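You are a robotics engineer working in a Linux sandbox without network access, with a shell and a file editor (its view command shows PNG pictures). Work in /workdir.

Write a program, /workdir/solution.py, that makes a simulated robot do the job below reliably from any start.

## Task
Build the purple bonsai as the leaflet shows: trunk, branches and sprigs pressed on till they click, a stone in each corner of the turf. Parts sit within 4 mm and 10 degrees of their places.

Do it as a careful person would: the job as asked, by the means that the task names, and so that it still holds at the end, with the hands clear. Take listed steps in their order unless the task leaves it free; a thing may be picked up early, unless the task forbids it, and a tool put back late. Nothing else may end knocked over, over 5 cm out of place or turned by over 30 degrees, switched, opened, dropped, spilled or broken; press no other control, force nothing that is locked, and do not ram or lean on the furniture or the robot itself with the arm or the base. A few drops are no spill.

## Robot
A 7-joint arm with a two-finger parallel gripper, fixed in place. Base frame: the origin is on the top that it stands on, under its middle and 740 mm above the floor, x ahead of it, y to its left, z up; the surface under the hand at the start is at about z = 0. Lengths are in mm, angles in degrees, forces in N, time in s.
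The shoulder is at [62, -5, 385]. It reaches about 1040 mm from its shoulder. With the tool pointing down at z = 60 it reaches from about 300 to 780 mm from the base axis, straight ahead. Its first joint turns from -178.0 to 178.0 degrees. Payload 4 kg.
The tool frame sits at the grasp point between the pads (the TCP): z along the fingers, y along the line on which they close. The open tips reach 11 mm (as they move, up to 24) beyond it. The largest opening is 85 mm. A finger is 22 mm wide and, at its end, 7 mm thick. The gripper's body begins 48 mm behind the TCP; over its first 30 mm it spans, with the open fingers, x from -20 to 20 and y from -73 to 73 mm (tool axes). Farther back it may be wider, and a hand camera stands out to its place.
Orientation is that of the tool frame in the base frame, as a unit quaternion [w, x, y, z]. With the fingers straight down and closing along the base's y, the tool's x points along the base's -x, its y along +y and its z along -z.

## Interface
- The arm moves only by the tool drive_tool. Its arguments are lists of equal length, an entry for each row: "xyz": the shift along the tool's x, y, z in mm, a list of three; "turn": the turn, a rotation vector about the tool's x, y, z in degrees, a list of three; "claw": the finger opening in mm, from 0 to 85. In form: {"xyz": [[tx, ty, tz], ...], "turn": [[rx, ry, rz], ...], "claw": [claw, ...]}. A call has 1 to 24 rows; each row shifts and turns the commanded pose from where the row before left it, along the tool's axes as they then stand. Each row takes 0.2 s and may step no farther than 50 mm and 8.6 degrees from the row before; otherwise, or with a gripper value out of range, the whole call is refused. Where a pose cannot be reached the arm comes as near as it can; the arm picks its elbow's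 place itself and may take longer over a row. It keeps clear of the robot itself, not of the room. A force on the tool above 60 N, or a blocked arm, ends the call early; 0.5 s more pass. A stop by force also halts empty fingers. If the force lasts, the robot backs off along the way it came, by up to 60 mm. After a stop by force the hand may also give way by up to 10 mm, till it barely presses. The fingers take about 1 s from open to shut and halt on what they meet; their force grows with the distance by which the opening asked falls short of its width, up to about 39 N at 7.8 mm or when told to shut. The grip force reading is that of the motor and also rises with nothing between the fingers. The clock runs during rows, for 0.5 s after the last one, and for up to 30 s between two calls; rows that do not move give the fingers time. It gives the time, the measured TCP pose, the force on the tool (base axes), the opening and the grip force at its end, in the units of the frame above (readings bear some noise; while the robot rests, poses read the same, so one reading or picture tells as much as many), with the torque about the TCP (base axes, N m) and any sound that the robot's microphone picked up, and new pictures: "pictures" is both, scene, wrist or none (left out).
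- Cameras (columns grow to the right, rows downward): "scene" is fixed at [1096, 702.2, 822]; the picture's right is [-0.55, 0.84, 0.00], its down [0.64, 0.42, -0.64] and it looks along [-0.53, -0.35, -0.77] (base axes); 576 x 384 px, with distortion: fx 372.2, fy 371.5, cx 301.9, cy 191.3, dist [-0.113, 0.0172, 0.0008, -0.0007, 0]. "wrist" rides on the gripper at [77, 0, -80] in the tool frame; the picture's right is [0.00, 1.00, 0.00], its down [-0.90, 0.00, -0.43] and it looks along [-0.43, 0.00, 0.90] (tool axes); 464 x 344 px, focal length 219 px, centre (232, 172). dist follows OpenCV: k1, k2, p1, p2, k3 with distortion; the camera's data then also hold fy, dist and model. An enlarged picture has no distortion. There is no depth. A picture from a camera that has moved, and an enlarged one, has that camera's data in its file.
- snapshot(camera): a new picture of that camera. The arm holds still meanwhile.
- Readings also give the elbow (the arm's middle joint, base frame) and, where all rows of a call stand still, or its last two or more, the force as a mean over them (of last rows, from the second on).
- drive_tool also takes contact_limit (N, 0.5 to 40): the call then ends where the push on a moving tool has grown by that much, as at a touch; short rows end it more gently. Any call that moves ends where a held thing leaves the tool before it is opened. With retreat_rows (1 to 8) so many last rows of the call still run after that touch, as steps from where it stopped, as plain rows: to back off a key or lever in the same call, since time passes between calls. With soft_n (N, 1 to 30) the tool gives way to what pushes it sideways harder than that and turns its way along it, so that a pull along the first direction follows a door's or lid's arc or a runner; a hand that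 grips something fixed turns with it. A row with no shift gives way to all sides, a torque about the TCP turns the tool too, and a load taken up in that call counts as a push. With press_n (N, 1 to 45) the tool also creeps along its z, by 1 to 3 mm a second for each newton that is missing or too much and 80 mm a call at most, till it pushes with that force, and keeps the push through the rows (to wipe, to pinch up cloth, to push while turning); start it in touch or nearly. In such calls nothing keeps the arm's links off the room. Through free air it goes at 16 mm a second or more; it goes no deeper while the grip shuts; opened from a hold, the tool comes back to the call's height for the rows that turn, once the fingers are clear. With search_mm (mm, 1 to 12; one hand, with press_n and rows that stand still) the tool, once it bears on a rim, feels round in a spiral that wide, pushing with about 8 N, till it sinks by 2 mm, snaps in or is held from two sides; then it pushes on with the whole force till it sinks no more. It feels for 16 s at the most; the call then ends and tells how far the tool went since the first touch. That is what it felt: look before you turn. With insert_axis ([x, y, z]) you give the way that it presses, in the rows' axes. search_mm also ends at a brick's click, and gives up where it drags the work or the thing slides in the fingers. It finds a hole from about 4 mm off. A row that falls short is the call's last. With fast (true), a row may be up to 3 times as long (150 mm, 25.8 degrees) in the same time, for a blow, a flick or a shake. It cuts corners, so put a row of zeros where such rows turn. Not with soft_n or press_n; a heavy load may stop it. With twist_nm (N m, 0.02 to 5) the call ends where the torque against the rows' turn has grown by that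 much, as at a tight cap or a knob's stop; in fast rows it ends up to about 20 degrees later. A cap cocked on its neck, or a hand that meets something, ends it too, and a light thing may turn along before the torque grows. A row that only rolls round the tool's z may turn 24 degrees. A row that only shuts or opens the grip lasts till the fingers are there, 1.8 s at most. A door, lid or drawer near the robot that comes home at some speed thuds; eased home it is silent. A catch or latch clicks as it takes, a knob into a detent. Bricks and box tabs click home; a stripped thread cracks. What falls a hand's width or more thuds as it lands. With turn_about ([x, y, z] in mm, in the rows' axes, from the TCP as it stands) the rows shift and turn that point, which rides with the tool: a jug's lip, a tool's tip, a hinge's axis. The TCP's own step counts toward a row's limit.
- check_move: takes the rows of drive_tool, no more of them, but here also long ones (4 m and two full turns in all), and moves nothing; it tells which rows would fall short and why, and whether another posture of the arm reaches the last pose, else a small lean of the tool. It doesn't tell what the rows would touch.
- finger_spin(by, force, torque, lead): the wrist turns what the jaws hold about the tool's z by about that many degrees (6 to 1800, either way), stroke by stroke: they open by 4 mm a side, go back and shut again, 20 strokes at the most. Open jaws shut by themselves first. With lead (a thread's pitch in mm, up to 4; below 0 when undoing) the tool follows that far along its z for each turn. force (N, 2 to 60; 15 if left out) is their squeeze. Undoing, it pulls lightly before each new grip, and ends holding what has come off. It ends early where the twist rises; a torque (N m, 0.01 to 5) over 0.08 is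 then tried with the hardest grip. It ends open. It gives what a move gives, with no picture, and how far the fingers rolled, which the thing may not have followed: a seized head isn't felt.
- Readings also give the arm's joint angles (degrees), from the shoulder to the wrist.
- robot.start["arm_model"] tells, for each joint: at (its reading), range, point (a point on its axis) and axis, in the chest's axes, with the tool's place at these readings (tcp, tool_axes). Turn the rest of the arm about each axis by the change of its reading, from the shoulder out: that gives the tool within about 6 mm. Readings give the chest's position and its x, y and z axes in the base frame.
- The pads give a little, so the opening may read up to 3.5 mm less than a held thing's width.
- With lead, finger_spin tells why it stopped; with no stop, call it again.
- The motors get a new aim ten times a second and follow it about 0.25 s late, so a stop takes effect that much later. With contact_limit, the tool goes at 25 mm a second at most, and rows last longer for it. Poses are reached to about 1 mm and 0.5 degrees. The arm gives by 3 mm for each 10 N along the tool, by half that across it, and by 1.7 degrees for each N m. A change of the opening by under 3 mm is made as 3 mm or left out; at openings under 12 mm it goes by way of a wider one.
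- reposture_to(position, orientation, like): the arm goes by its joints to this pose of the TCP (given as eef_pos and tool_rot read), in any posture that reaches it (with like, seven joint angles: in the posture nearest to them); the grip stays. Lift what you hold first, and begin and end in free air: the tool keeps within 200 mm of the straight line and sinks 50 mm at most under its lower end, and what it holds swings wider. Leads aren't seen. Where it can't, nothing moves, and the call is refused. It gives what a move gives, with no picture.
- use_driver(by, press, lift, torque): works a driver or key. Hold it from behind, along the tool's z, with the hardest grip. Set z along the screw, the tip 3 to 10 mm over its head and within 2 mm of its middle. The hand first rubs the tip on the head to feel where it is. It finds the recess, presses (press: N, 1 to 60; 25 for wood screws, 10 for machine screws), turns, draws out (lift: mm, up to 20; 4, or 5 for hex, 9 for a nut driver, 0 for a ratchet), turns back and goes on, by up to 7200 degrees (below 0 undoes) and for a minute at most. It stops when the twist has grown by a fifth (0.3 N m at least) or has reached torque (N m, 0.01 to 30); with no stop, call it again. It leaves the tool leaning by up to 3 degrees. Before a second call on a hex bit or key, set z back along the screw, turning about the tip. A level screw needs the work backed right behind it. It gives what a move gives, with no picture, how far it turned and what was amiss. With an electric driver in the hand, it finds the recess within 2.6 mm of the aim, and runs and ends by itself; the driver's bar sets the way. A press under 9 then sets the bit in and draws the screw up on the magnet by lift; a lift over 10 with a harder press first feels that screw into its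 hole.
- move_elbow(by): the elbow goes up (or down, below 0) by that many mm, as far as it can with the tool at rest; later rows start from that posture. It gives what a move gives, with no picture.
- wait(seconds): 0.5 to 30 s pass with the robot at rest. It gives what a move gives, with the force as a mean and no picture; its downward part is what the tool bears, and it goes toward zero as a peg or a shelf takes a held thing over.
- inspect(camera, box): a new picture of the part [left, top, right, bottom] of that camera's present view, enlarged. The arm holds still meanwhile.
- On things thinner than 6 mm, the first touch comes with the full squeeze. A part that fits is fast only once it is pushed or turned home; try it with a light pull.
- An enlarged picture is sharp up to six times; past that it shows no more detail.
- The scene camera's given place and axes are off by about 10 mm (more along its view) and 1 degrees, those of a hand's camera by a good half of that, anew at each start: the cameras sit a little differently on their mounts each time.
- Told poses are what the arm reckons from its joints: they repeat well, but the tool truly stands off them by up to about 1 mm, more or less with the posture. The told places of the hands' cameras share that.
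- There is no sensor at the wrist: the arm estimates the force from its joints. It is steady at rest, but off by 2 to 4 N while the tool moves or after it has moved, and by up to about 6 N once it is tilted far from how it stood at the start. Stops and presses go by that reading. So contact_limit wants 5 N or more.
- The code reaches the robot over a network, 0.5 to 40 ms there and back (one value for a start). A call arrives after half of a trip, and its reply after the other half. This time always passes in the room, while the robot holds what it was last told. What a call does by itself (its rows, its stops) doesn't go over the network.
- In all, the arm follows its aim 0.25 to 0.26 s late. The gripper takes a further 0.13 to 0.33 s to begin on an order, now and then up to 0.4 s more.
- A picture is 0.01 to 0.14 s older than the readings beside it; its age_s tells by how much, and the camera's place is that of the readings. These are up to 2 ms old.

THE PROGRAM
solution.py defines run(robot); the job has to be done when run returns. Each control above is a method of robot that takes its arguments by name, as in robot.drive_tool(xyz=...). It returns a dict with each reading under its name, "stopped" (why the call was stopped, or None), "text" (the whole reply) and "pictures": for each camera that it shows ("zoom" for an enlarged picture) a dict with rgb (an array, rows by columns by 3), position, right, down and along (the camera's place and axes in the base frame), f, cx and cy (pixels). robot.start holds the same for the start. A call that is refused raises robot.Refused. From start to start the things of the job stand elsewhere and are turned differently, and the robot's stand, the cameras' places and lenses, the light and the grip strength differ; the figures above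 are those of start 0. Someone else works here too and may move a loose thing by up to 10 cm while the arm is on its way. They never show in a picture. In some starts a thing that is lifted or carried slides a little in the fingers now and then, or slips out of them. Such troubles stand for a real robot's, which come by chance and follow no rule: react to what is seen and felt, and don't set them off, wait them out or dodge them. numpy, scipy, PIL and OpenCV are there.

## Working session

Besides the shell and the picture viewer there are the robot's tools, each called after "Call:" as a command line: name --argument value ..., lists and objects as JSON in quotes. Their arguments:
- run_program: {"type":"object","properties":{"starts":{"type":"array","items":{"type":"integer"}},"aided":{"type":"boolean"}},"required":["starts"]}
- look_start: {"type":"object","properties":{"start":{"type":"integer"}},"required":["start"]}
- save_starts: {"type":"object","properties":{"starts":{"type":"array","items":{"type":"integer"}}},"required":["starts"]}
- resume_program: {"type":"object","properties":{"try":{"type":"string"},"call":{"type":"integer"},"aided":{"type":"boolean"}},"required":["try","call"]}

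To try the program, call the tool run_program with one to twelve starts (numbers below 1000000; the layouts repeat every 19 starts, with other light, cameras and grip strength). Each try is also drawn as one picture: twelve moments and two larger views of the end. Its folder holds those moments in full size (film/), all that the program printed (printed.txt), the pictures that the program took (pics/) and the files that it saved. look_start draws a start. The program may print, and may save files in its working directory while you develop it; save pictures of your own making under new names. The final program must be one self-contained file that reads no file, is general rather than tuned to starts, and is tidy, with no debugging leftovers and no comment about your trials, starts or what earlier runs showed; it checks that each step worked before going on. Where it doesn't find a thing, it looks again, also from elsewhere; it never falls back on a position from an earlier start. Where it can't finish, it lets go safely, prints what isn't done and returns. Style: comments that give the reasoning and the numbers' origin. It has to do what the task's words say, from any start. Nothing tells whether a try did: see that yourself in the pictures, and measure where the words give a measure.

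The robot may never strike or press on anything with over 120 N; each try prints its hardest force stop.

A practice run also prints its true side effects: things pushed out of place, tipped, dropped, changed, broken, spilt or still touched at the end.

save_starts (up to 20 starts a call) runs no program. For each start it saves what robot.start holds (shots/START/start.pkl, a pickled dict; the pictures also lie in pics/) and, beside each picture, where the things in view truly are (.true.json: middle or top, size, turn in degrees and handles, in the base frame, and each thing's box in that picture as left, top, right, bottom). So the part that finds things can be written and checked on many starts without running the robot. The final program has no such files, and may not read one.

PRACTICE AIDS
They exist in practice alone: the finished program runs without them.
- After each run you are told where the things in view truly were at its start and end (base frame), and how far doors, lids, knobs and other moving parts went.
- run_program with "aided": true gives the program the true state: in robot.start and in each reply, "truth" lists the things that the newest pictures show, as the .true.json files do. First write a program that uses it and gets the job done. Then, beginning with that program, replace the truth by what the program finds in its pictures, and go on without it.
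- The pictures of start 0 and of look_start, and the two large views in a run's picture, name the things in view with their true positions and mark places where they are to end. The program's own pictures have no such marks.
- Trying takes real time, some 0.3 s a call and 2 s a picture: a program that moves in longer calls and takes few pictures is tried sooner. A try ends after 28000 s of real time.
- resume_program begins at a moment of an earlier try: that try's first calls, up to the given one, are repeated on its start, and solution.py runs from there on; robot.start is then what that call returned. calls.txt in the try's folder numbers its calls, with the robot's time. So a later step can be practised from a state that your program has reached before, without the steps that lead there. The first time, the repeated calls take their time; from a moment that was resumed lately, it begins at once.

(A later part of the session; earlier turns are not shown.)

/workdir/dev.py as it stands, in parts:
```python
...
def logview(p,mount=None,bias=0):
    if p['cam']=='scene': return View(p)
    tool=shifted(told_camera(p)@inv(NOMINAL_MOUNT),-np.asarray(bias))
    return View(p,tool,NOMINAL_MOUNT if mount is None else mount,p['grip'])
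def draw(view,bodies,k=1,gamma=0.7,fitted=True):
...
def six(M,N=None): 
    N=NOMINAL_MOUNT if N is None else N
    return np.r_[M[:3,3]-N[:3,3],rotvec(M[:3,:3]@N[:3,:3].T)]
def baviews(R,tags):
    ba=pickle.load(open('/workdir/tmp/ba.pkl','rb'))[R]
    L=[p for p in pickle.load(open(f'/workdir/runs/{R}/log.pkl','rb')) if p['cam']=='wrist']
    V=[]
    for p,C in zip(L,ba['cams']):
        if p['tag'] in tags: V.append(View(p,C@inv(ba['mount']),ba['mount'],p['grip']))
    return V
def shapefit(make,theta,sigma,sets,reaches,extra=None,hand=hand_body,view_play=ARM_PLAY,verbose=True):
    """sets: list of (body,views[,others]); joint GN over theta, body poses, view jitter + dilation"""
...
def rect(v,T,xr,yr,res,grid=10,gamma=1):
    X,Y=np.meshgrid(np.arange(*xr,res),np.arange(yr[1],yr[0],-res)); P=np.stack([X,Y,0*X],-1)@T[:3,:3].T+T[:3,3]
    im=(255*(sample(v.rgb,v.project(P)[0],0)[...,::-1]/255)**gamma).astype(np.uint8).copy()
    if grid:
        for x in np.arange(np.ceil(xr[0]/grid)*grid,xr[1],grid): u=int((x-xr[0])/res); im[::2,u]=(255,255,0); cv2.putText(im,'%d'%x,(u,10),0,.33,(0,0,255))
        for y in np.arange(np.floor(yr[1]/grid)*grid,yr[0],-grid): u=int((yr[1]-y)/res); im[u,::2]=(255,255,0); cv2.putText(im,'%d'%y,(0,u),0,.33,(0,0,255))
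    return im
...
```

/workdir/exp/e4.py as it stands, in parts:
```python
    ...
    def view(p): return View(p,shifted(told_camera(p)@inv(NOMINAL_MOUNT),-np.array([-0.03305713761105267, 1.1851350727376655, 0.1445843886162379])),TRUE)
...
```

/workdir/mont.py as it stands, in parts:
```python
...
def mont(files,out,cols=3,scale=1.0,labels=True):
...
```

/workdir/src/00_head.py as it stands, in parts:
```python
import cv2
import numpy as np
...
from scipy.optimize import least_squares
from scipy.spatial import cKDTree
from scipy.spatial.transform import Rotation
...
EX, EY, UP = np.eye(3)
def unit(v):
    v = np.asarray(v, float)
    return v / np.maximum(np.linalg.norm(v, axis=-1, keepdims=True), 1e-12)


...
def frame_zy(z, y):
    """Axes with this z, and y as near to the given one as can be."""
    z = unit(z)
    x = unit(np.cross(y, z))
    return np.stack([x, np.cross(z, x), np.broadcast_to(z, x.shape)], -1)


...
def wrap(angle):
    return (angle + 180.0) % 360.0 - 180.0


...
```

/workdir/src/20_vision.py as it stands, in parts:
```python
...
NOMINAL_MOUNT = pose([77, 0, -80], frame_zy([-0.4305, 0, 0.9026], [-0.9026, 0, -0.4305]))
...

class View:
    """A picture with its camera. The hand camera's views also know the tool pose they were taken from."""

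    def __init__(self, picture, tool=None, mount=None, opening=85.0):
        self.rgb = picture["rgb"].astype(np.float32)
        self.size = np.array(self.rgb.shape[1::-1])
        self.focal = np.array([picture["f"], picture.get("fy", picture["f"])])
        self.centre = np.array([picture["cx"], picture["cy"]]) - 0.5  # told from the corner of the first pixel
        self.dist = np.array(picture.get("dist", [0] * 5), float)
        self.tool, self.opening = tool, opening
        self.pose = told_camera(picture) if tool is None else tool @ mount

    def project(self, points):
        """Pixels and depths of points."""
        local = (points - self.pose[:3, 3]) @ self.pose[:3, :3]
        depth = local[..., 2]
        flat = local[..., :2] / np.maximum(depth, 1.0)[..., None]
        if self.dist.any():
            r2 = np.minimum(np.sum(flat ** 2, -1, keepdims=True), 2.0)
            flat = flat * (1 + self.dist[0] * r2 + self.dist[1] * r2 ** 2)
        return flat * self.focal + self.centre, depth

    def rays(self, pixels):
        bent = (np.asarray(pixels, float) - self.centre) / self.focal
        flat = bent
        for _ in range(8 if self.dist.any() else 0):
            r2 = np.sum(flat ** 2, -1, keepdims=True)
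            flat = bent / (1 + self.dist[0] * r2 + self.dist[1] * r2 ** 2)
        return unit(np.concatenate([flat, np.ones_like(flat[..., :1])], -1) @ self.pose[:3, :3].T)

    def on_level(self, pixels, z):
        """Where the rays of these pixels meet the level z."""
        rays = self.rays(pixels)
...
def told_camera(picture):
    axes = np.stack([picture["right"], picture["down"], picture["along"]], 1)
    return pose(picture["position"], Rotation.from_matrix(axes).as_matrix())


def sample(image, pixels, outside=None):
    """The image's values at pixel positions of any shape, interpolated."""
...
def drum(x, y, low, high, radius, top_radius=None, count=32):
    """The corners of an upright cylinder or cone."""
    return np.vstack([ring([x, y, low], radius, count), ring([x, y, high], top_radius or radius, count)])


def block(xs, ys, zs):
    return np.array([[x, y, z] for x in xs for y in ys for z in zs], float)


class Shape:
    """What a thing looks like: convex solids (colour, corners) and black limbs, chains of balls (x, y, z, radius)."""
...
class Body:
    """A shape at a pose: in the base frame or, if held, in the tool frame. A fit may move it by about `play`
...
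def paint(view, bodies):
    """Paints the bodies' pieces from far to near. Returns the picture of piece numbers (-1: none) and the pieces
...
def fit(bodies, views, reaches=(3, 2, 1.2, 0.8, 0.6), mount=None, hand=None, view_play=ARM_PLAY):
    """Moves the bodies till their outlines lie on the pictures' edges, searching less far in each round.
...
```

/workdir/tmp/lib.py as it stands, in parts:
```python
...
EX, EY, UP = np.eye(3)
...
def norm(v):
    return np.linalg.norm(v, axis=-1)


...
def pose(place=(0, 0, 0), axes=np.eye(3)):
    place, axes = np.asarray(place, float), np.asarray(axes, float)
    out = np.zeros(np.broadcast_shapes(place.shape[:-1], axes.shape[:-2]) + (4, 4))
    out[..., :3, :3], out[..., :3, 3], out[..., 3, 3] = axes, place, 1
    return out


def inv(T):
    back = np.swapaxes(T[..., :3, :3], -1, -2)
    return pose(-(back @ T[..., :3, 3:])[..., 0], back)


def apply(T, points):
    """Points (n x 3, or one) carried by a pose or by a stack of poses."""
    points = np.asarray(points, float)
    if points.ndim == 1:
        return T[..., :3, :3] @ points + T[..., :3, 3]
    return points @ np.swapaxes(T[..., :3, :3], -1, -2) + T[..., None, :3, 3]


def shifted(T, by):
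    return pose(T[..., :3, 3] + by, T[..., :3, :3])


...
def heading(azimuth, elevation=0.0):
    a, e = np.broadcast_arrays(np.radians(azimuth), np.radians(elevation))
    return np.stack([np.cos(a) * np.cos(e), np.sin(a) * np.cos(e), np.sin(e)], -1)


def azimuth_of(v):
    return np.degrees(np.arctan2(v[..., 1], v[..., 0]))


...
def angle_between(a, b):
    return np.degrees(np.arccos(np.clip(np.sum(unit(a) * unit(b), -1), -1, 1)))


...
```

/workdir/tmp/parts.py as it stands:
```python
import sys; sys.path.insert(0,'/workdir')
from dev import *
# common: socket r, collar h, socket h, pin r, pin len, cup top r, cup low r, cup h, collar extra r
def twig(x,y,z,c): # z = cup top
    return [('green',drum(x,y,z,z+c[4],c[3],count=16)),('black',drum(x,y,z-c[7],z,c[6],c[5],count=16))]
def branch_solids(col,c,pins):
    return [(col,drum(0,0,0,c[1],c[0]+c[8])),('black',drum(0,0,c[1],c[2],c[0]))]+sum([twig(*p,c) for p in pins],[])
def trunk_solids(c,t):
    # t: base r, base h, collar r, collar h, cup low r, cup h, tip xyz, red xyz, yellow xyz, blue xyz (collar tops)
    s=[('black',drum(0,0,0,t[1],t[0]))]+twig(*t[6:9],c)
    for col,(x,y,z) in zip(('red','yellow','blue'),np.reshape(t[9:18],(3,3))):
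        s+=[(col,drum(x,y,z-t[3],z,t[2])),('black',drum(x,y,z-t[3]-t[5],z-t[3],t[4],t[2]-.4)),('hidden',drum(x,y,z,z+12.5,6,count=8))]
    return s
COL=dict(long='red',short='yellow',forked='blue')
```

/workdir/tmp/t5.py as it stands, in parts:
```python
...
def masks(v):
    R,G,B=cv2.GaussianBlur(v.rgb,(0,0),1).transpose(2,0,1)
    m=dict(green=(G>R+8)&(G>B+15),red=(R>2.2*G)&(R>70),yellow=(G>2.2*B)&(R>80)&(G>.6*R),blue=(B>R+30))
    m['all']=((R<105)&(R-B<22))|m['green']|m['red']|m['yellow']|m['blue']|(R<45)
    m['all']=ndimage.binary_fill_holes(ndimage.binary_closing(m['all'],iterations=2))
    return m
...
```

View /workdir/tmp/m2.png

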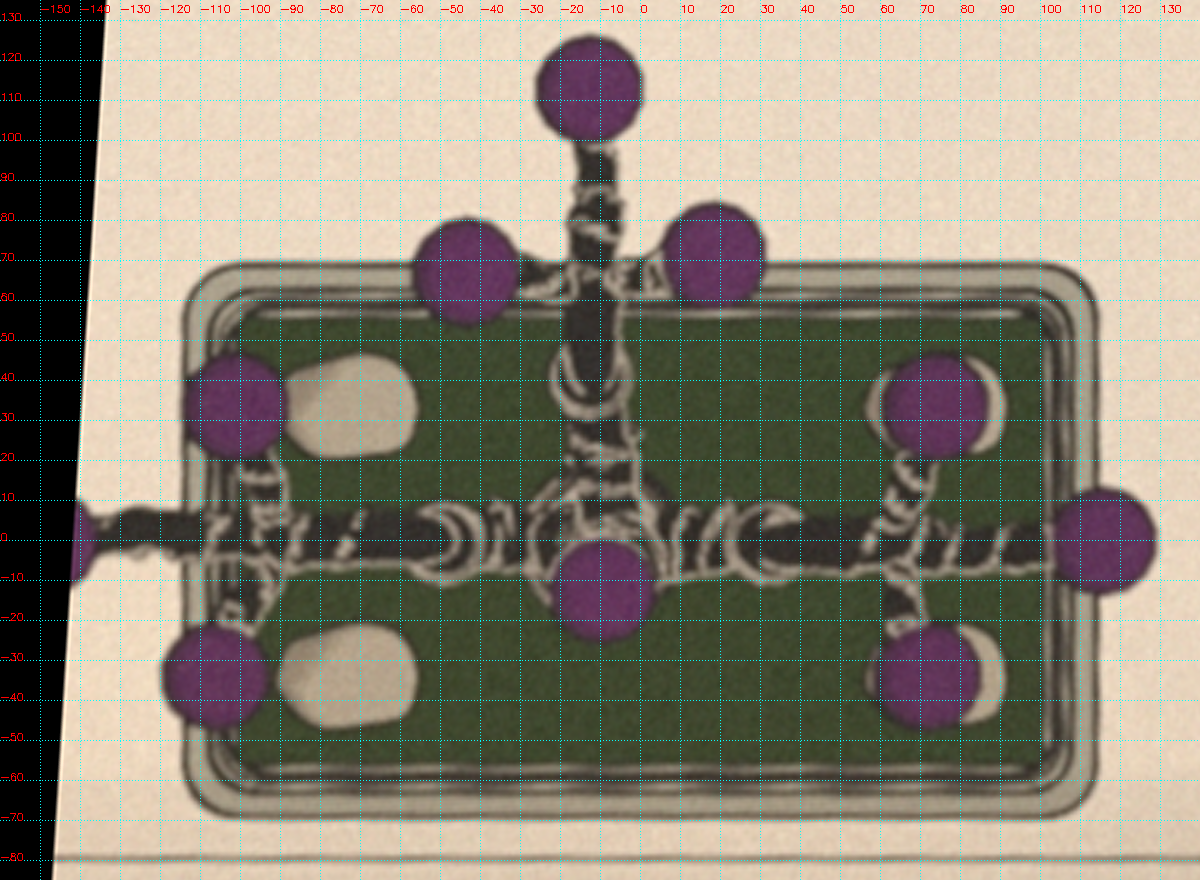

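```bash
cd /workdir
cat > tmp/t8.py <<'EOF'
from parts import *
ba=pickle.load(open('tmp/ba.pkl','rb'))['006_start0']
L=pickle.load(open('runs/004_start0/log.pkl','rb')); S=pickle.load(open('tmp/skel3.pkl','rb'))
c=np.array([10.15,10.2,25,2.35,11.5,5.75,4.35,7.8,.22])
PINS=dict(long=[(100,0,44),(52,-34,62),(57,34,56)],short=[(84,0,42),(42,34,60),(40,-34,54)],forked=[(72,0,44),(26,31,58),(30,-31,62)])
tt=np.array([15.5,39,10.45,7.9,7.5,5,0,-12,166,-40,0,62,42,0,82,-2,42,102.])
def kabsch(A,B):
    a,b=A.mean(0),B.mean(0); R=Rotation.align_vectors(B-b,A-a)[0].as_matrix(); return pose(b-R@a,R)
out={}; ims=[]
for tag in ('forked','short','long','trunk'):
    V=[logview(p,ba['mount'],ba['bias']) for p in L if p['tag']==tag and p['cam']=='wrist']; s=S[tag]
    A=np.vstack([[0,0,0],[0,0,25],(np.array(PINS[tag]) if tag!='trunk' else tt[6:].reshape(4,3))]); B=np.vstack([[0,0,0],[0,0,25],s['t'][9 if tag!='trunk' else 6:18].reshape(-1,3)])
    D=kabsch(A,B); print(tag,(apply(D,A)-B).ravel())
    limbs=[]
    for l in s['limbs']:
        l=np.c_[apply(inv(D),l[:,:3]),l[:,3]]; d=np.r_[0,np.cumsum(norm(np.diff(l[:,:3],axis=0)))]; n=int(d[-1]/9)+2
        limbs.append(np.array([np.interp(np.linspace(0,d[-1],n),d,l[:,j]) for j in range(4)]).T)
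    b=Body(None,s['T']@D,[1,1,1,2,2,2]); cuts=np.cumsum([len(l) for l in limbs])[:-1]; lim=lambda t: np.split(t.reshape(-1,4),cuts)
    sol=branch_solids(COL[tag],c,PINS[tag]) if tag!='trunk' else trunk_solids(c,tt)
    make=lambda t: Shape(sol,lim(t)); t=np.vstack(limbs).ravel(); sg=np.tile([1.5,1.5,1.5,1],len(t)//4)
    extra=lambda t: np.concatenate([(np.diff(l,2,axis=0)/[2.5,2.5,2.5,.7]).ravel() for l in lim(t)])
    for rs in ((2,2,1.5),(1.5,1,1,.7,.7)): t,sd=shapefit(make,t,sg,[(b,V)],rs,extra,verbose=rs[0]<2)
    print(' tilt',angle_between(b.pose[:3,2],UP),'az',azimuth_of(b.pose[:3,0]))
    for l in lim(t): print('  ',' '.join('(%.1f,%.1f,%.1f,%.1f)'%tuple(p) for p in l))
    out[tag]=dict(T=b.pose,limbs=lim(t)); ims+=[draw(v,[b]) for v in V[1:5]]
pickle.dump(out,open('tmp/skel4.pkl','wb')); mont(ims[12:]+ims[8:12],'tmp/m.png',4,1)
EOF
python3 tmp/t8.py; python3 - <<'EOF'
import json,glob
for s in range(19):
    T={}
    for f in glob.glob(f'/workdir/shots/{s}/pics/*.true.json'):
        for t in json.load(open(f))['things']: T[(t['name'],tuple(t['centre']))]=t
    T=list(T.values()); g=lambda n:[t for t in T if n in t['name']]
    print(s,'pl',[(t['centre'][:2],t['yaw']) for t in g('planter')],'st',[t['tilt'] for t in g('stone')],*[(n[0],t['tilt'],int(t['centre'][2])) for n in('trunk','long','short','forked') for t in g(n)],'sp',sorted(set((t['tilt'],int(t['centre'][2])) for t in g('sprig'))))
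EOF
```

```text
forked [-0.44  0.03 -0.23 -0.14 -0.05 -0.24  0.06 -0.07  0.39  0.22  0.09  0.06  0.3   0.01  0.02]
median err mm 0.1867607314500479 2253 dil 0.06068571789380276 jit [0.06 0.07 0.07 0.01 0.01 0.01]
 tilt 69.54883182959378 az -98.00240524475308
   (-3.4,3.7,21.2,6.0) (2.4,0.8,26.4,6.4) (8.9,-0.6,30.4,6.6) (17.7,-1.7,32.6,6.4) (26.4,-1.3,32.2,5.9) (34.7,-2.1,31.1,5.9) (43.9,-2.3,29.8,5.4) (53.3,-2.0,28.2,4.9) (61.6,-0.7,26.4,4.4) (68.3,1.2,28.3,4.0) (73.0,-1.5,35.1,3.5)
   (25.1,-10.5,35.9,4.2) (25.3,-15.8,39.0,4.8) (26.9,-22.9,44.8,4.1) (29.4,-29.4,50.0,3.6) (32.0,-34.3,56.2,3.3)
   (19.6,-3.3,33.8,5.2) (21.4,4.8,34.9,4.3) (23.2,12.6,35.9,3.7) (24.1,19.7,39.6,3.5) (25.5,25.3,45.7,3.7) (27.7,30.5,52.9,3.9)
short [-0.37 -0.04 -0.1  -0.24  0.01 -0.1   0.09 -0.01  0.44  0.27  0.04 -0.08  0.24  0.   -0.16]
median err mm 0.1636741798141544 2369 dil 0.28934782191484054 jit [0.06 0.04 0.06 0.   0.   0.01]
 tilt 17.496020714032902 az -99.84329246093272
   (-0.2,-5.0,24.5,5.4) (6.1,-2.1,28.6,5.7) (13.0,-0.5,32.0,6.0) (21.1,-0.6,33.4,6.2) (30.5,-0.2,32.2,6.5) (39.7,-1.0,31.4,6.6) (47.5,-1.9,28.7,5.5) (56.1,-1.9,27.7,5.0) (64.4,-1.3,24.7,5.0) (73.5,-1.0,23.9,4.5) (80.3,-0.5,27.0,4.4) (85.1,0.7,33.0,3.7)
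   (33.2,-5.3,32.6,3.6) (33.8,-12.9,35.2,3.9) (34.0,-19.3,38.7,4.2) (37.4,-26.7,42.7,3.5) (40.2,-33.0,48.7,2.6)
   (32.5,3.5,32.4,3.1) (33.1,9.7,35.9,4.2) (36.2,15.3,39.2,4.7) (38.5,22.2,43.3,3.9) (40.6,29.3,47.8,3.1) (42.8,35.8,53.0,3.4)
long [-0.21 -0.01 -0.19 -0.19  0.02 -0.19  0.13 -0.02 -0.08  0.15 -0.06  0.23  0.12  0.07  0.23]
median err mm 0.16978951821111332 1968 dil 0.04836597841548339 jit [0.05 0.04 0.03 0.   0.   0.01]
 tilt 2.056909319969267 az 6.320026706578929
   (-5.4,-1.1,21.3,5.3) (1.6,-0.4,26.0,5.9) (9.1,-0.8,30.5,6.4) (17.7,-0.8,33.8,6.4) (26.6,-0.0,35.0,6.3) (34.7,-0.1,36.3,6.3) (43.3,-0.6,35.1,5.7) (51.9,-1.5,33.4,5.4) (59.7,-1.2,30.9,5.8) (68.2,-1.5,28.9,5.7) (77.8,-2.6,28.0,5.6) (87.4,-0.7,27.3,5.1) (95.2,-0.6,29.8,4.7) (101.2,1.2,34.3,4.4)
   (41.3,3.7,34.3,2.9) (45.0,10.5,35.7,4.0) (49.9,16.7,37.7,5.0) (53.0,23.6,40.0,4.4) (55.0,29.4,44.1,3.4) (58.2,34.5,49.3,2.8)
   (41.4,-2.3,35.9,4.2) (43.8,-9.4,37.8,4.3) (45.7,-17.0,40.8,4.3) (47.7,-23.3,45.1,3.5) (50.5,-29.9,49.5,3.2) (52.1,-35.7,55.5,3.4)
trunk [-0.04  0.02 -0.38  0.17  0.29 -0.39 -0.07  0.25 -0.3  -0.11 -0.28  0.64 -0.24  0.12  0.51  0.29 -0.39 -0.09]
median err mm 0.22299249169343854 1502 dil -0.027830972813977728 jit [0.03 0.03 0.02 0.   0.01 0.  ]
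 tilt 91.06147760651903 az -109.40254974604281
   (-3.4,-1.3,41.5,12.8) (-4.1,2.3,48.9,12.3) (-3.1,4.9,56.5,11.7) (-0.3,5.3,64.2,11.1) (3.0,3.3,71.7,10.4) (4.7,0.2,79.4,9.6) (5.2,-2.8,87.3,9.1) (6.4,-5.1,95.3,8.9) (4.5,-6.3,103.1,8.5) (2.3,-6.7,111.8,8.3) (1.3,-7.6,120.5,7.8) (-0.4,-8.1,128.8,7.4) (-0.0,-9.4,136.2,6.4) (-0.3,-10.3,143.8,5.0) (-0.5,-11.2,153.1,4.4) (0.6,-12.8,162.2,3.9)
   (-2.0,3.0,59.7,9.8) (6.8,1.3,59.8,9.1) (15.5,0.0,60.1,8.4) (24.1,-0.4,61.6,7.7) (32.7,-0.3,63.8,6.7) (40.9,1.1,67.3,4.7) (48.7,2.7,71.5,2.4)
   (0.1,11.0,63.1,10.5) (2.1,15.4,69.1,9.2) (2.5,20.2,75.1,8.2) (0.8,26.0,80.2,7.5) (-1.4,32.7,83.7,7.1) (-2.3,39.0,88.0,6.6) (-2.4,45.3,92.8,6.1)
   (-5.5,-4.5,41.4,12.2) (-13.7,-2.5,41.7,10.7) (-21.8,-0.4,41.9,9.2) (-30.6,0.8,44.4,7.5) (-38.6,1.9,48.7,5.6)
0 pl [([520.0, 240.0], 180.0)] st [0, 0, 0, 0] ('t', 91, 45) ('l', 2, 50) ('s', 17, 26) ('f', 70, 23) sp [(0, 44), (90, 21)]
1 pl [([526.0, 234.0], -179.0)] st [0, 0, 0, 0] ('t', 84, 40) ('l', 2, 50) ('s', 53, 21) ('f', 43, 23) sp [(90, 21), (90, 35)]
2 pl [([526.0, 242.0], -178.0)] st [0, 0, 0, 0] ('t', 83, 43) ('l', 2, 50) ('s', 1, 49) ('f', 58, 33) sp [(90, 21), (90, 35)]
3 pl [([577.0, -220.0], -136.0)] st [0, 0, 0, 0] ('t', 89, 35) ('l', 2, 50) ('s', 6, 33) ('f', 42, 23) sp [(90, 21), (90, 35)]
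4 pl [([520.0, 240.0], 180.0)] st [0, 0, 0, 0] ('t', 96, 41) ('l', 2, 50) ('s', 17, 40) ('f', 58, 33) sp [(90, 21), (90, 35)]
5 pl [([536.0, -228.0], 119.0)] st [0, 0, 0, 0] ('t', 88, 35) ('l', 2, 50) ('s', 6, 33) ('f', 57, 20) sp [(90, 21), (90, 35)]
6 pl [([537.0, -198.0], 135.0)] st [0, 0, 0, 0] ('t', 83, 43) ('l', 2, 50) ('s', 6, 33) ('f', 27, 25) sp [(90, 21), (90, 35), (94, 36)]
7 pl [([527.0, 196.0], -180.0)] st [0, 0, 0, 0] ('t', 82, 44) ('l', 7, 32) ('s', 45, 30) ('f', 70, 23) sp [(90, 21), (90, 35)]
8 pl [([526.0, 238.0], 176.0)] st [0, 0, 0, 0] ('t', 88, 46) ('l', 2, 50) ('s', 53, 21) ('f', 70, 23) sp [(90, 21), (90, 35)]
9 pl [([426.0, 259.0], -98.0)] st [0, 0, 0, 0] ('t', 95, 40) ('l', 2, 50) ('s', 6, 33) ('f', 61, 25) sp [(90, 21), (90, 35)]
10 pl [([520.0, 140.0], 180.0)] st [0, 0, 0, 0] ('t', 92, 45) ('l', 7, 32) ('s', 50, 32) ('f', 57, 20) sp [(90, 21), (180, 30)]
11 pl [([489.0, 189.0], -126.0)] st [0, 0, 0, 0] ('t', 89, 34) ('l', 2, 50) ('s', 6, 33) ('f', 58, 33) sp [(90, 21), (90, 35)]
12 pl [([520.0, 240.0], 180.0)] st [0, 0, 0, 0] ('t', 89, 34) ('l', 2, 50) ('s', 63, 25) ('f', 58, 19) sp [(90, 21), (90, 35)]
13 pl [([566.0, 216.0], -178.0)] st [0, 0, 0, 0] ('t', 90, 47) ('l', 2, 50) ('s', 50, 32) ('f', 58, 33) sp [(90, 21), (90, 35)]
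14 pl [([520.0, 240.0], 180.0)] st [0, 0, 0, 0] ('t', 88, 46) ('l', 7, 32) ('s', 49, 22) ('f', 9, 33) sp [(90, 21), (90, 35)]
15 pl [([520.0, 240.0], 180.0)] st [0, 0, 0, 0] ('t', 90, 46) ('l', 2, 50) ('s', 6, 33) ('f', 62, 25) sp [(90, 21), (90, 35)]
16 pl [([520.0, 240.0], 180.0)] st [0, 0, 0, 0] ('t', 95, 40) ('l', 2, 50) ('s', 6, 33) ('f', 29, 36) sp [(90, 21), (90, 35), (91, 35)]
17 pl [([561.0, 202.0], 92.0)] st [0, 0, 0, 0] ('t', 83, 42) ('l', 7, 32) ('s', 28, 32) ('f', 70, 23) sp [(90, 21), (90, 35)]
18 pl [([272.0, 494.0], -58.0)] st [0, 0, 0, 0] ('t', 89, 34) ('l', 2, 50) ('s', 32, 32) ('f', 45, 29) sp [(90, 21), (90, 35)]
```

```bash
cd /workdir && cat > tmp/z1.py <<'EOF'
from parts import *
rows=[]
for d in sorted(glob.glob('shots/*'),key=lambda s:int(s.split('/')[1])):
    S=pickle.load(open(d+'/start.pkl','rb')); o=[d[6:]]
    for cam in ('scene','wrist'):
        v=View(S['pictures'][cam]); im=cv2.GaussianBlur(v.rgb,(0,0),1).reshape(-1,3); mx=im.max(1)
        br=im[mx>np.percentile(mx,60)]; ratio=br[:,2]/br[:,0]
        wood=br[(ratio>.4)&(ratio<.76)]; white=br[ratio>.8]; white=white[white.sum(1)>np.percentile(white.sum(1),60)] if len(white)>50 else np.zeros((1,3))
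        noise=np.median(np.abs(v.rgb-cv2.medianBlur(v.rgb,3)))
        o+=[np.median(wood,0).astype(int),np.median(white,0).astype(int),noise]
    print(*o,View(S['pictures']['scene']).pose[:3,3].astype(int),np.array(S['eef_pos']).astype(int))
EOF
python3 tmp/z1.py
```

```text
0 [212 169 118] [245 230 205] 1.0 [253 214 155] [254 251 230] 1.0 [1096  702  822] [518 -68 335]
1 [209 171 121] [247 235 216] 1.0 [191 158 113] [220 212 195] 1.0 [1191  541  932] [422 341 329]
2 [225 192 142] [249 247 242] 1.0 [223 189 145] [248 244 235] 1.0 [-227  936 1097] [341 274 300]
3 [227 185 129] [243 230 205] 1.0 [254 241 170] [254 254 237] 0.0 [1176 -398  958] [ 400 -367  338]
4 [199 169 123] [240 234 215] 1.0 [184 160 125] [224 224 221] 1.0 [1109  910 1184] [414 350 329]
5 [222 188 134] [254 254 234] 0.0 [186 166 125] [145 150 152] 1.0 [1226 -118  991] [491 171 330]
6 [238 199 145] [220 207 191] 1.0 [213 181 132] [223 216 197] 1.0 [294 613 697] [ 417 -369  312]
7 [174 143  96] [198 190 172] 1.0 [158 131  86] [176 170 145] 1.0 [-62 556 989] [465  56 366]
8 [205 170 124] [229 219 205] 0.0 [219 185 138] [212 209 194] 1.0 [1051  618  979] [468 160 308]
9 [241 198 145] [253 253 247] 1.0 [241 197 146] [254 254 246] 1.0 [1299  707 1279] [389 340 331]
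10 [197 165 118] [231 224 204] 1.0 [211 177 129] [239 233 218] 1.0 [1330  426  716] [545  89 291]
11 [209 170 117] [242 233 212] 0.0 [204 171 122] [227 227 224] 1.0 [1190  807  749] [484 323 266]
12 [207 167 120] [234 226 211] 1.0 [254 212 150] [254 254 247] 0.0 [1121  655  961] [320 394 313]
13 [182 152 105] [196 190 168] 1.0 [221 192 143] [235 233 214] 1.0 [-123  696  789] [486 -49 372]
14 [252 207 138] [254 254 247] 0.0 [222 196 141] [253 254 249] 1.0 [1570  734  866] [377 374 306]
15 [223 185 131] [247 241 226] 1.0 [241 209 155] [245 243 225] 0.0 [ 52 679 967] [543  -6 324]
16 [219 189 144] [217 215 208] 1.0 [240 207 154] [252 249 233] 1.0 [-247  473  684] [543 -16 328]
17 [226 193 145] [251 250 246] 1.0 [247 208 159] [254 254 254] 1.0 [1504  649 1022] [376 336 298]
18 [191 165 129] [234 233 229] 1.0 [190 169 127] [225 233 226] 0.0 [ 309 1141  934] [481 252 363]
19 [214 181 134] [249 248 238] 1.0 [238 196 144] [254 253 239] 0.0 [1145  447  882] [282 362 364]
20 [235 208 161] [240 245 240] 1.0 [215 187 141] [234 234 225] 1.0 [-162  559  838] [537 -82 281]
21 [198 157 110] [238 221 201] 1.0 [248 205 149] [254 254 246] 0.0 [1134  587  943] [150 396 322]
22 [223 199 152] [253 254 254] 1.0 [234 195 144] [243 240 231] 1.0 [1339 -308  846] [548  49 281]
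24 [253 222 156] [254 254 251] 0.0 [218 182 130] [242 240 233] 1.0 [1708 -166 1002] [539 -66 289]
31 [216 179 131] [249 243 228] 1.0 [244 215 157] [254 254 254] 1.0 [1213  640  889] [294 409 352]
37 [214 181 134] [246 240 227] 0.0 [176 173 132] [202 219 193] 0.0 [ 465 1582  995] [ 33 496 293]
38 [208 177 129] [227 222 210] 0.0 [213 186 141] [237 238 228] 1.0 [1506  848 1461] [208 501 298]
57 [184 150 108] [225 215 200] 1.0 [197 161 119] [229 218 208] 1.0 [1191  615  778] [172 384 278]
1000 [191 167 126] [225 233 228] 1.0 [210 178 128] [228 227 211] 0.0 [1298  677  779] [310 444 323]
1019 [226 191 140] [238 232 214] 1.0 [222 189 142] [228 223 209] 1.0 [1100  620  977] [542 -28 332]
```

```bash
cd /workdir && cat > tmp/z1.py <<'EOF'
from parts import *
def rounded(a,b,r,z):
    A=np.arange(0,91,15.0); return np.vstack([[sx*(a-r),sy*(b-r),z]+r*heading(A+q*90) for q,(sx,sy) in enumerate([(1,1),(-1,1),(-1,-1),(1,-1)])])
def make(t):
    a,b,r,z1,z0,a2,b2,dx,dy,dz,dr,ch=t
    return Shape([('white',np.vstack([rounded(a-ch,b-ch,r-ch,z1),rounded(a,b,r,z1-ch),rounded(a,b,r,z0)])),('hidden',np.vstack([rounded(a2,b2,r,z0),rounded(a2-8,b2-8,r,0)])),('grey',drum(dx,dy,dz-.2,dz,dr))])
sh=make([114.7,69.8,14.3,73.7,58.4,108,63,-10,0,64.6,19.2,1.7])
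BA=pickle.load(open('tmp/ba.pkl','rb')); PL=pickle.load(open('tmp/pl.pkl','rb'))
for R,T in zip(['006_start0','006_start5','006_start10','006_start18'],PL):
    L=pickle.load(open(f'runs/{R}/log.pkl','rb')); print(R,'BA',six(BA[R]['mount']),T[:3,3])
    for tag in ('calz','cal'):
        V=[logview(p,None,BA[R]['bias']) for p in L if p['tag']==tag]
        b=Body(sh,shifted(T,[5,-5,0]),[10,10,.5,.05,.05,5]); t0=time.time()
        M=fit([b],V,(20,15,10,6,4,3,2,1.2,.8,.6),NOMINAL_MOUNT,hand_body); print('  ',tag,len(V),six(M),b.pose[:3,3],round(b.match,2),round(time.time()-t0,1))
V=baviews('006_start5',('calz',)); T=PL[1]
mont([cv2.resize(v.rgb[...,::-1].astype(np.uint8),None,fx=1,fy=1) for v in V[:4]]+[rect(v,T@pose([0,0,z]),(-125,-40),(0,75),.19,5) for z in (73.7,) for v in V[:4]],'tmp/m2.png',4,1)
EOF
python3 tmp/z1.py
```

```text
006_start0 BA [-1.82  2.93 11.65  0.02 -0.35  0.02] [519.07 240.24  -0.  ]
   calz 7 [-1.44  2.57 10.92 -0.01 -0.39 -0.09] [519.13 240.2    0.25] 0.8 0.1
   cal 7 [-0.98  3.05 11.47  0.01 -0.49  0.06] [519.04 240.22   0.41] 0.79 0.1
006_start5 BA [  6.42  -1.83 -17.63   0.19   0.2   -0.15] [ 535.3  -227.86    0.  ]
   calz 8 [  6.06  -2.02 -16.12   0.21   0.23  -0.29] [ 535.23 -227.87    1.56] 0.81 0.1
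   cal 8 [  5.9   -1.46 -16.27   0.2    0.29  -0.  ] [ 535.27 -227.9     1.36] 0.8 0.1
006_start10 BA [ 8.01 -5.83 -8.67 -0.01 -0.96  0.  ] [520.04 139.8   -0.  ]
   calz 6 [  7.03  -5.05 -10.61  -0.    -0.76   0.13] [520.07 139.69   0.23] 0.78 0.1
   cal 6 [  6.91  -4.54 -10.66   0.14  -0.7   -0.02] [519.9  139.69   0.04] 0.78 0.1
006_start18 BA [-1.01 -0.72 -9.64 -0.09 -0.11 -0.15] [272.1  494.41  -0.  ]
   calz 8 [ -1.63  -0.86 -10.1   -0.13   0.    -0.1 ] [272.12 494.47  -0.32] 0.83 0.1
   cal 8 [ -1.7   -1.1  -10.09  -0.19   0.    -0.05] [272.12 494.51  -0.23] 0.78 0.1
```

View /workdir/tmp/m2.png

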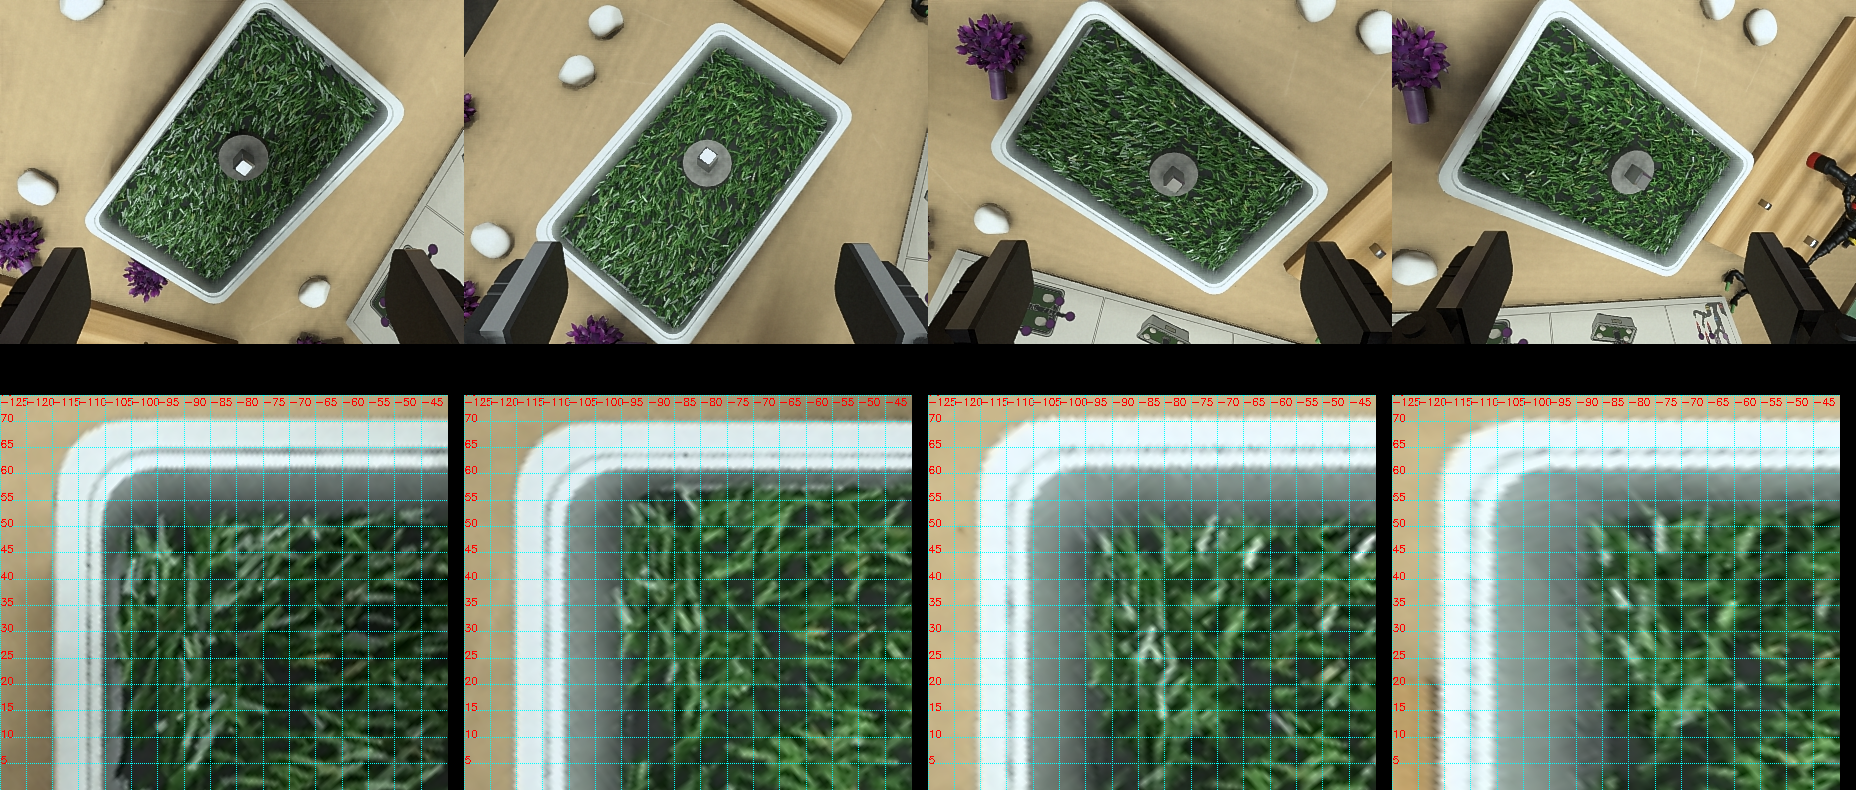

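```bash
cd /workdir
python3 - <<'EOF'
s=open('src/20_vision.py').read()
s=s.replace('''        self.pose = told_camera(picture) if tool is None else tool @ mount
''','''        self.pose = told_camera(picture) if tool is None else tool @ mount
        self.masks = {}

    def mask(self, colour):
        """A picture that is 1 where the colour is, -1 where it is not, and 0 where the fingers hide the view."""
        if not self.masks:
            label = paint(self, [] if self.tool is None else [hand_body(self.opening)])[0]
            self.masks = {name: np.clip(value, -1, 1) * (label < 0) for name, value in colour_masks(self.rgb).items()}
        return self.masks[colour]

    def probe(self, colour, points):
        """The colour's mask at these points; 0 outside the picture."""
        pixels, depth = self.project(points)
        return sample(self.mask(colour), pixels, 0) * (depth > 5)

    def blobs(self, colour, least=3):
        """Middles and areas of the patches of a colour, the largest first."""
        _, _, stats, middles = cv2.connectedComponentsWithStats((self.mask(colour) > 0).astype(np.uint8))
        order = 1 + np.argsort(-stats[1:, cv2.CC_STAT_AREA])
        order = order[stats[order, cv2.CC_STAT_AREA] >= least]
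        return middles[order], stats[order, cv2.CC_STAT_AREA]
''')
s=s.replace('''class View:''','''def colour_masks(rgb):
    """How far each pixel is inside each colour class. Ratios of channels stand changes of light: the wood has
    red : green : blue of about 1 : 0.83 : 0.61, its shadows are browner, and white has 1 : 0.97 : 0.9."""
    r, g, b = cv2.split(cv2.GaussianBlur(rgb, (0, 0), 0.6) + 5)
    bright = max(np.percentile(r[::4, ::4], 85), 150)
    return dict(
        white=np.minimum.reduce([(b / r - 0.8) / 0.04, (r / g - 0.87) / 0.04, (g / bright - 0.55) / 0.08]),
        black=np.minimum((0.55 - r / bright) / 0.08, (0.3 * r + 4 - np.abs(r - b)) / 5),
        wood=np.minimum.reduce([(0.78 - b / r) / 0.04, (1 - g / r) / 0.03, (g / r - 0.6) / 0.05, (r / bright - 0.4) / 0.08]),
        lilac=(np.minimum(r, b) / g - 1.1) / 0.07,
        green=(g / np.maximum(r, b) - 1.07) / 0.07,
        red=np.minimum((r / np.maximum(g, b) - 1.85) / 0.2, (r - 60) / 15),
        yellow=np.minimum.reduce([(g / b - 2.1) / 0.25, (g / r - 0.68) / 0.04, (r - 70) / 15]),
        blue=np.minimum((b / r - 1.5) / 0.2, (g / r - 1.1) / 0.1))


class View:''')
open('src/20_vision.py','w').write(s)
EOF
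cat > src/30_hand.py <<'EOF'
# ---------------------------------------------------------------- the gripper

def tip_depth(opening):
    """How far the fingertips reach beyond the TCP: they ride on 57 mm links, from 11 mm when open to 24 when shut."""
    return np.sqrt(57.15 ** 2 - (opening / 2 - 5.5) ** 2) - 32.55


@lru_cache(None)
def hand_boxes(opening):
    """The hand as boxes (low corner, high corner) in the tool frame, measured in pictures of it. Pads come first."""
    h, t = opening / 2, tip_depth(opening)
    finger = [[(-11, h, t - 38), (11, h + 6.5, t)],  # pad
              [(-8, h + 6.5, t - 38), (8, h + 14, t - 6)],  # the finger behind it
              [(-19.5, h, t - 56), (19.5, h + 17, t - 38)],  # inner knuckle
              [(-14, h + 17, t - 56), (14, h + 33, t - 39)],  # outer knuckle
              [(-20, h, -95), (20, max(h + 33, 66), t - 56)]]  # linkage
    boxes = []
    for low, high in finger:
        boxes += [[low, high], [(low[0], -high[1], low[2]), (high[0], -low[1], high[2])]]
    boxes += [[(-20, -43, -95), (20, 43, -48)],  # palm
              [(-32, -40, -100), (32, 40, -62)],  # housing
              [(-38, -38, -250), (38, 38, -92)],  # wrist
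              [(-57, -19, -122), (-36, 19, -80)],  # box on the wrist's back
              [(36, -20, -125), (101, 20, -74)],  # hand camera and its bracket
              [(30, -47, -178), (82, 47, -125)]]  # the arm's own camera housing
    return np.array(boxes, float)


@lru_cache(None)
def hand_corners(opening):
    return np.vstack([block(*box.T) for box in hand_boxes(opening)])


def hand_body(opening):
    """The fingers and the palm as the hand camera sees them: they hide a little more than their boxes."""
    solids = [block(*zip(low - 1, high + 1)) for low, high in hand_boxes(round(opening))[:8]]
    solids.append(block((-20, 26), (-85, 85), (-56, -46)))
    return Body(Shape([("hidden", corners) for corners in solids]), np.eye(4), held=True)


def gap_to_balls(tools, opening, balls, boxes=slice(None), most=40.0):
    """For each tool pose, the least distance (up to `most`) from the hand's boxes to the balls (x, y, z, radius)."""
    gaps = np.full(len(tools), most)
    low, high = hand_boxes(opening)[boxes].astype(np.float32).transpose(1, 0, 2)
    for first in range(0, len(tools), 256):
        some = tools[first:first + 256]
        local = apply(inv(some), balls[:, :3]).astype(np.float32)
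        roomy = (most + balls[:, 3:]).astype(np.float32)
        which, ball = np.nonzero(np.all((local > low.min(0) - roomy) & (local < high.max(0) + roomy), -1))
        points, least = local[which, ball], np.full(len(which), np.inf, np.float32)
        for a, b in zip(low, high):
            outside = np.maximum(np.maximum(a - points, points - b), 0)
            least = np.minimum(least, np.einsum("nk,nk->n", outside, outside))
        np.minimum.at(gaps, first + which, np.sqrt(least) - balls[ball, 3])
    return gaps


EOF
sed -i 's/^import cv2$/from functools import cached_property, lru_cache\n\nimport cv2/; s/^from scipy.spatial import cKDTree/from scipy.sparse.csgraph import dijkstra\nfrom scipy.spatial import ConvexHull, cKDTree/' src/00_head.py
python3 - <<'EOF'
import pickle,textwrap
S=pickle.load(open('tmp/skel4.pkl','rb'))
def table(tag):
    out=[]
    for l in S[tag]['limbs']:
        txt=', '.join('(%s)'%','.join(('%.1f'%x).replace('-0.0','0').replace('.0','') for x in p) for p in l)
        ls=textwrap.wrap(txt,92); out.append('    ['+'\n     '.join(x.replace(', ',',~').replace(',',', ').replace(' ~',' ') for x in ls)+']')
    return '[\n'+',\n'.join(out)+']'
open('src/39_limbs.py','w').write('''# ---------------------------------------------------------------- the parts
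# All sizes were measured on the parts, by fitting these shapes to enlarged pictures from several sides; the places
# on the planter are those of the leaflet's view from above. A part's origin is the mouth of its socket, z is up.

# The limbs of the black parts, as chains of balls (x, y, z, radius).
'''+''.join(f'{t.upper()}_LIMBS = {table(t)}\n' for t in ('trunk','long','short','forked'))+'\n')
EOF
cat src/39_limbs.py | head -14
cat > tmp/z1.py <<'EOF'
from parts import *
ba=pickle.load(open('tmp/ba.pkl','rb'))['006_start0']
L=pickle.load(open('runs/007_start0/log.pkl','rb'))
V=[logview(p,ba['mount'],ba['bias']) for p in L if p['tag'] in('sprig','at','after') and p['cam']=='wrist'][:3]
s=unit([.6,-.8,0]); T=pose(np.array([379,436,21])+30*s,frame_zy(-s,np.cross(UP,s)))
for v,p in zip(V,L[3:]):
    cv2.imwrite('tmp/a.png',rect(v,T@pose(axes=frame_zy(EX*np.sign(T[2,0]),EY)),(-70,70),(-30,30),.15,5)); break
mont([rect(v,T@pose(axes=frame_zy(EX*np.sign(T[2,0]),EY)),(-68,12) if T[2,0]>0 else (-12,68),(-30,30),.14,5) for v in V],'tmp/m2.png',3,1)
EOF
python3 tmp/z1.py
```

```text
# ---------------------------------------------------------------- the parts
# All sizes were measured on the parts, by fitting these shapes to enlarged pictures from several sides; the places
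# on the planter are those of the leaflet's view from above. A part's origin is the mouth of its socket, z is up.

# The limbs of the black parts, as chains of balls (x, y, z, radius).
TRUNK_LIMBS = [
    [(-3.4, -1.3, 41.5, 12.8), (-4.1, 2.3, 48.9, 12.3), (-3.1, 4.9, 56.5, 11.7), (-0.3, 5.3, 64.2, 11.1), 
     (3, 3.3, 71.7, 10.4), (4.7, 0.2, 79.4, 9.6), (5.2, -2.8, 87.3, 9.1), (6.4, -5.1, 95.3, 8.9), 
     (4.5, -6.3, 103.1, 8.5), (2.3, -6.7, 111.8, 8.3), (1.3, -7.6, 120.5, 7.8), (-0.4, -8.1, 128.8, 7.4), 
     (0, -9.4, 136.2, 6.4), (-0.3, -10.3, 143.8, 5), (-0.5, -11.2, 153.1, 4.4), (0.6, -12.8, 162.2, 3.9)],
    [(-2, 3, 59.7, 9.8), (6.8, 1.3, 59.8, 9.1), (15.5, 0, 60.1, 8.4), (24.1, -0.4, 61.6, 7.7), 
     (32.7, -0.3, 63.8, 6.7), (40.9, 1.1, 67.3, 4.7), (48.7, 2.7, 71.5, 2.4)],
    [(0.1, 11, 63.1, 10.5), (2.1, 15.4, 69.1, 9.2), (2.5, 20.2, 75.1, 8.2), (0.8, 26, 80.2, 7.5), 
     (-1.4, 32.7, 83.7, 7.1), (-2.3, 39, 88, 6.6), (-2.4, 45.3, 92.8, 6.1)],
```

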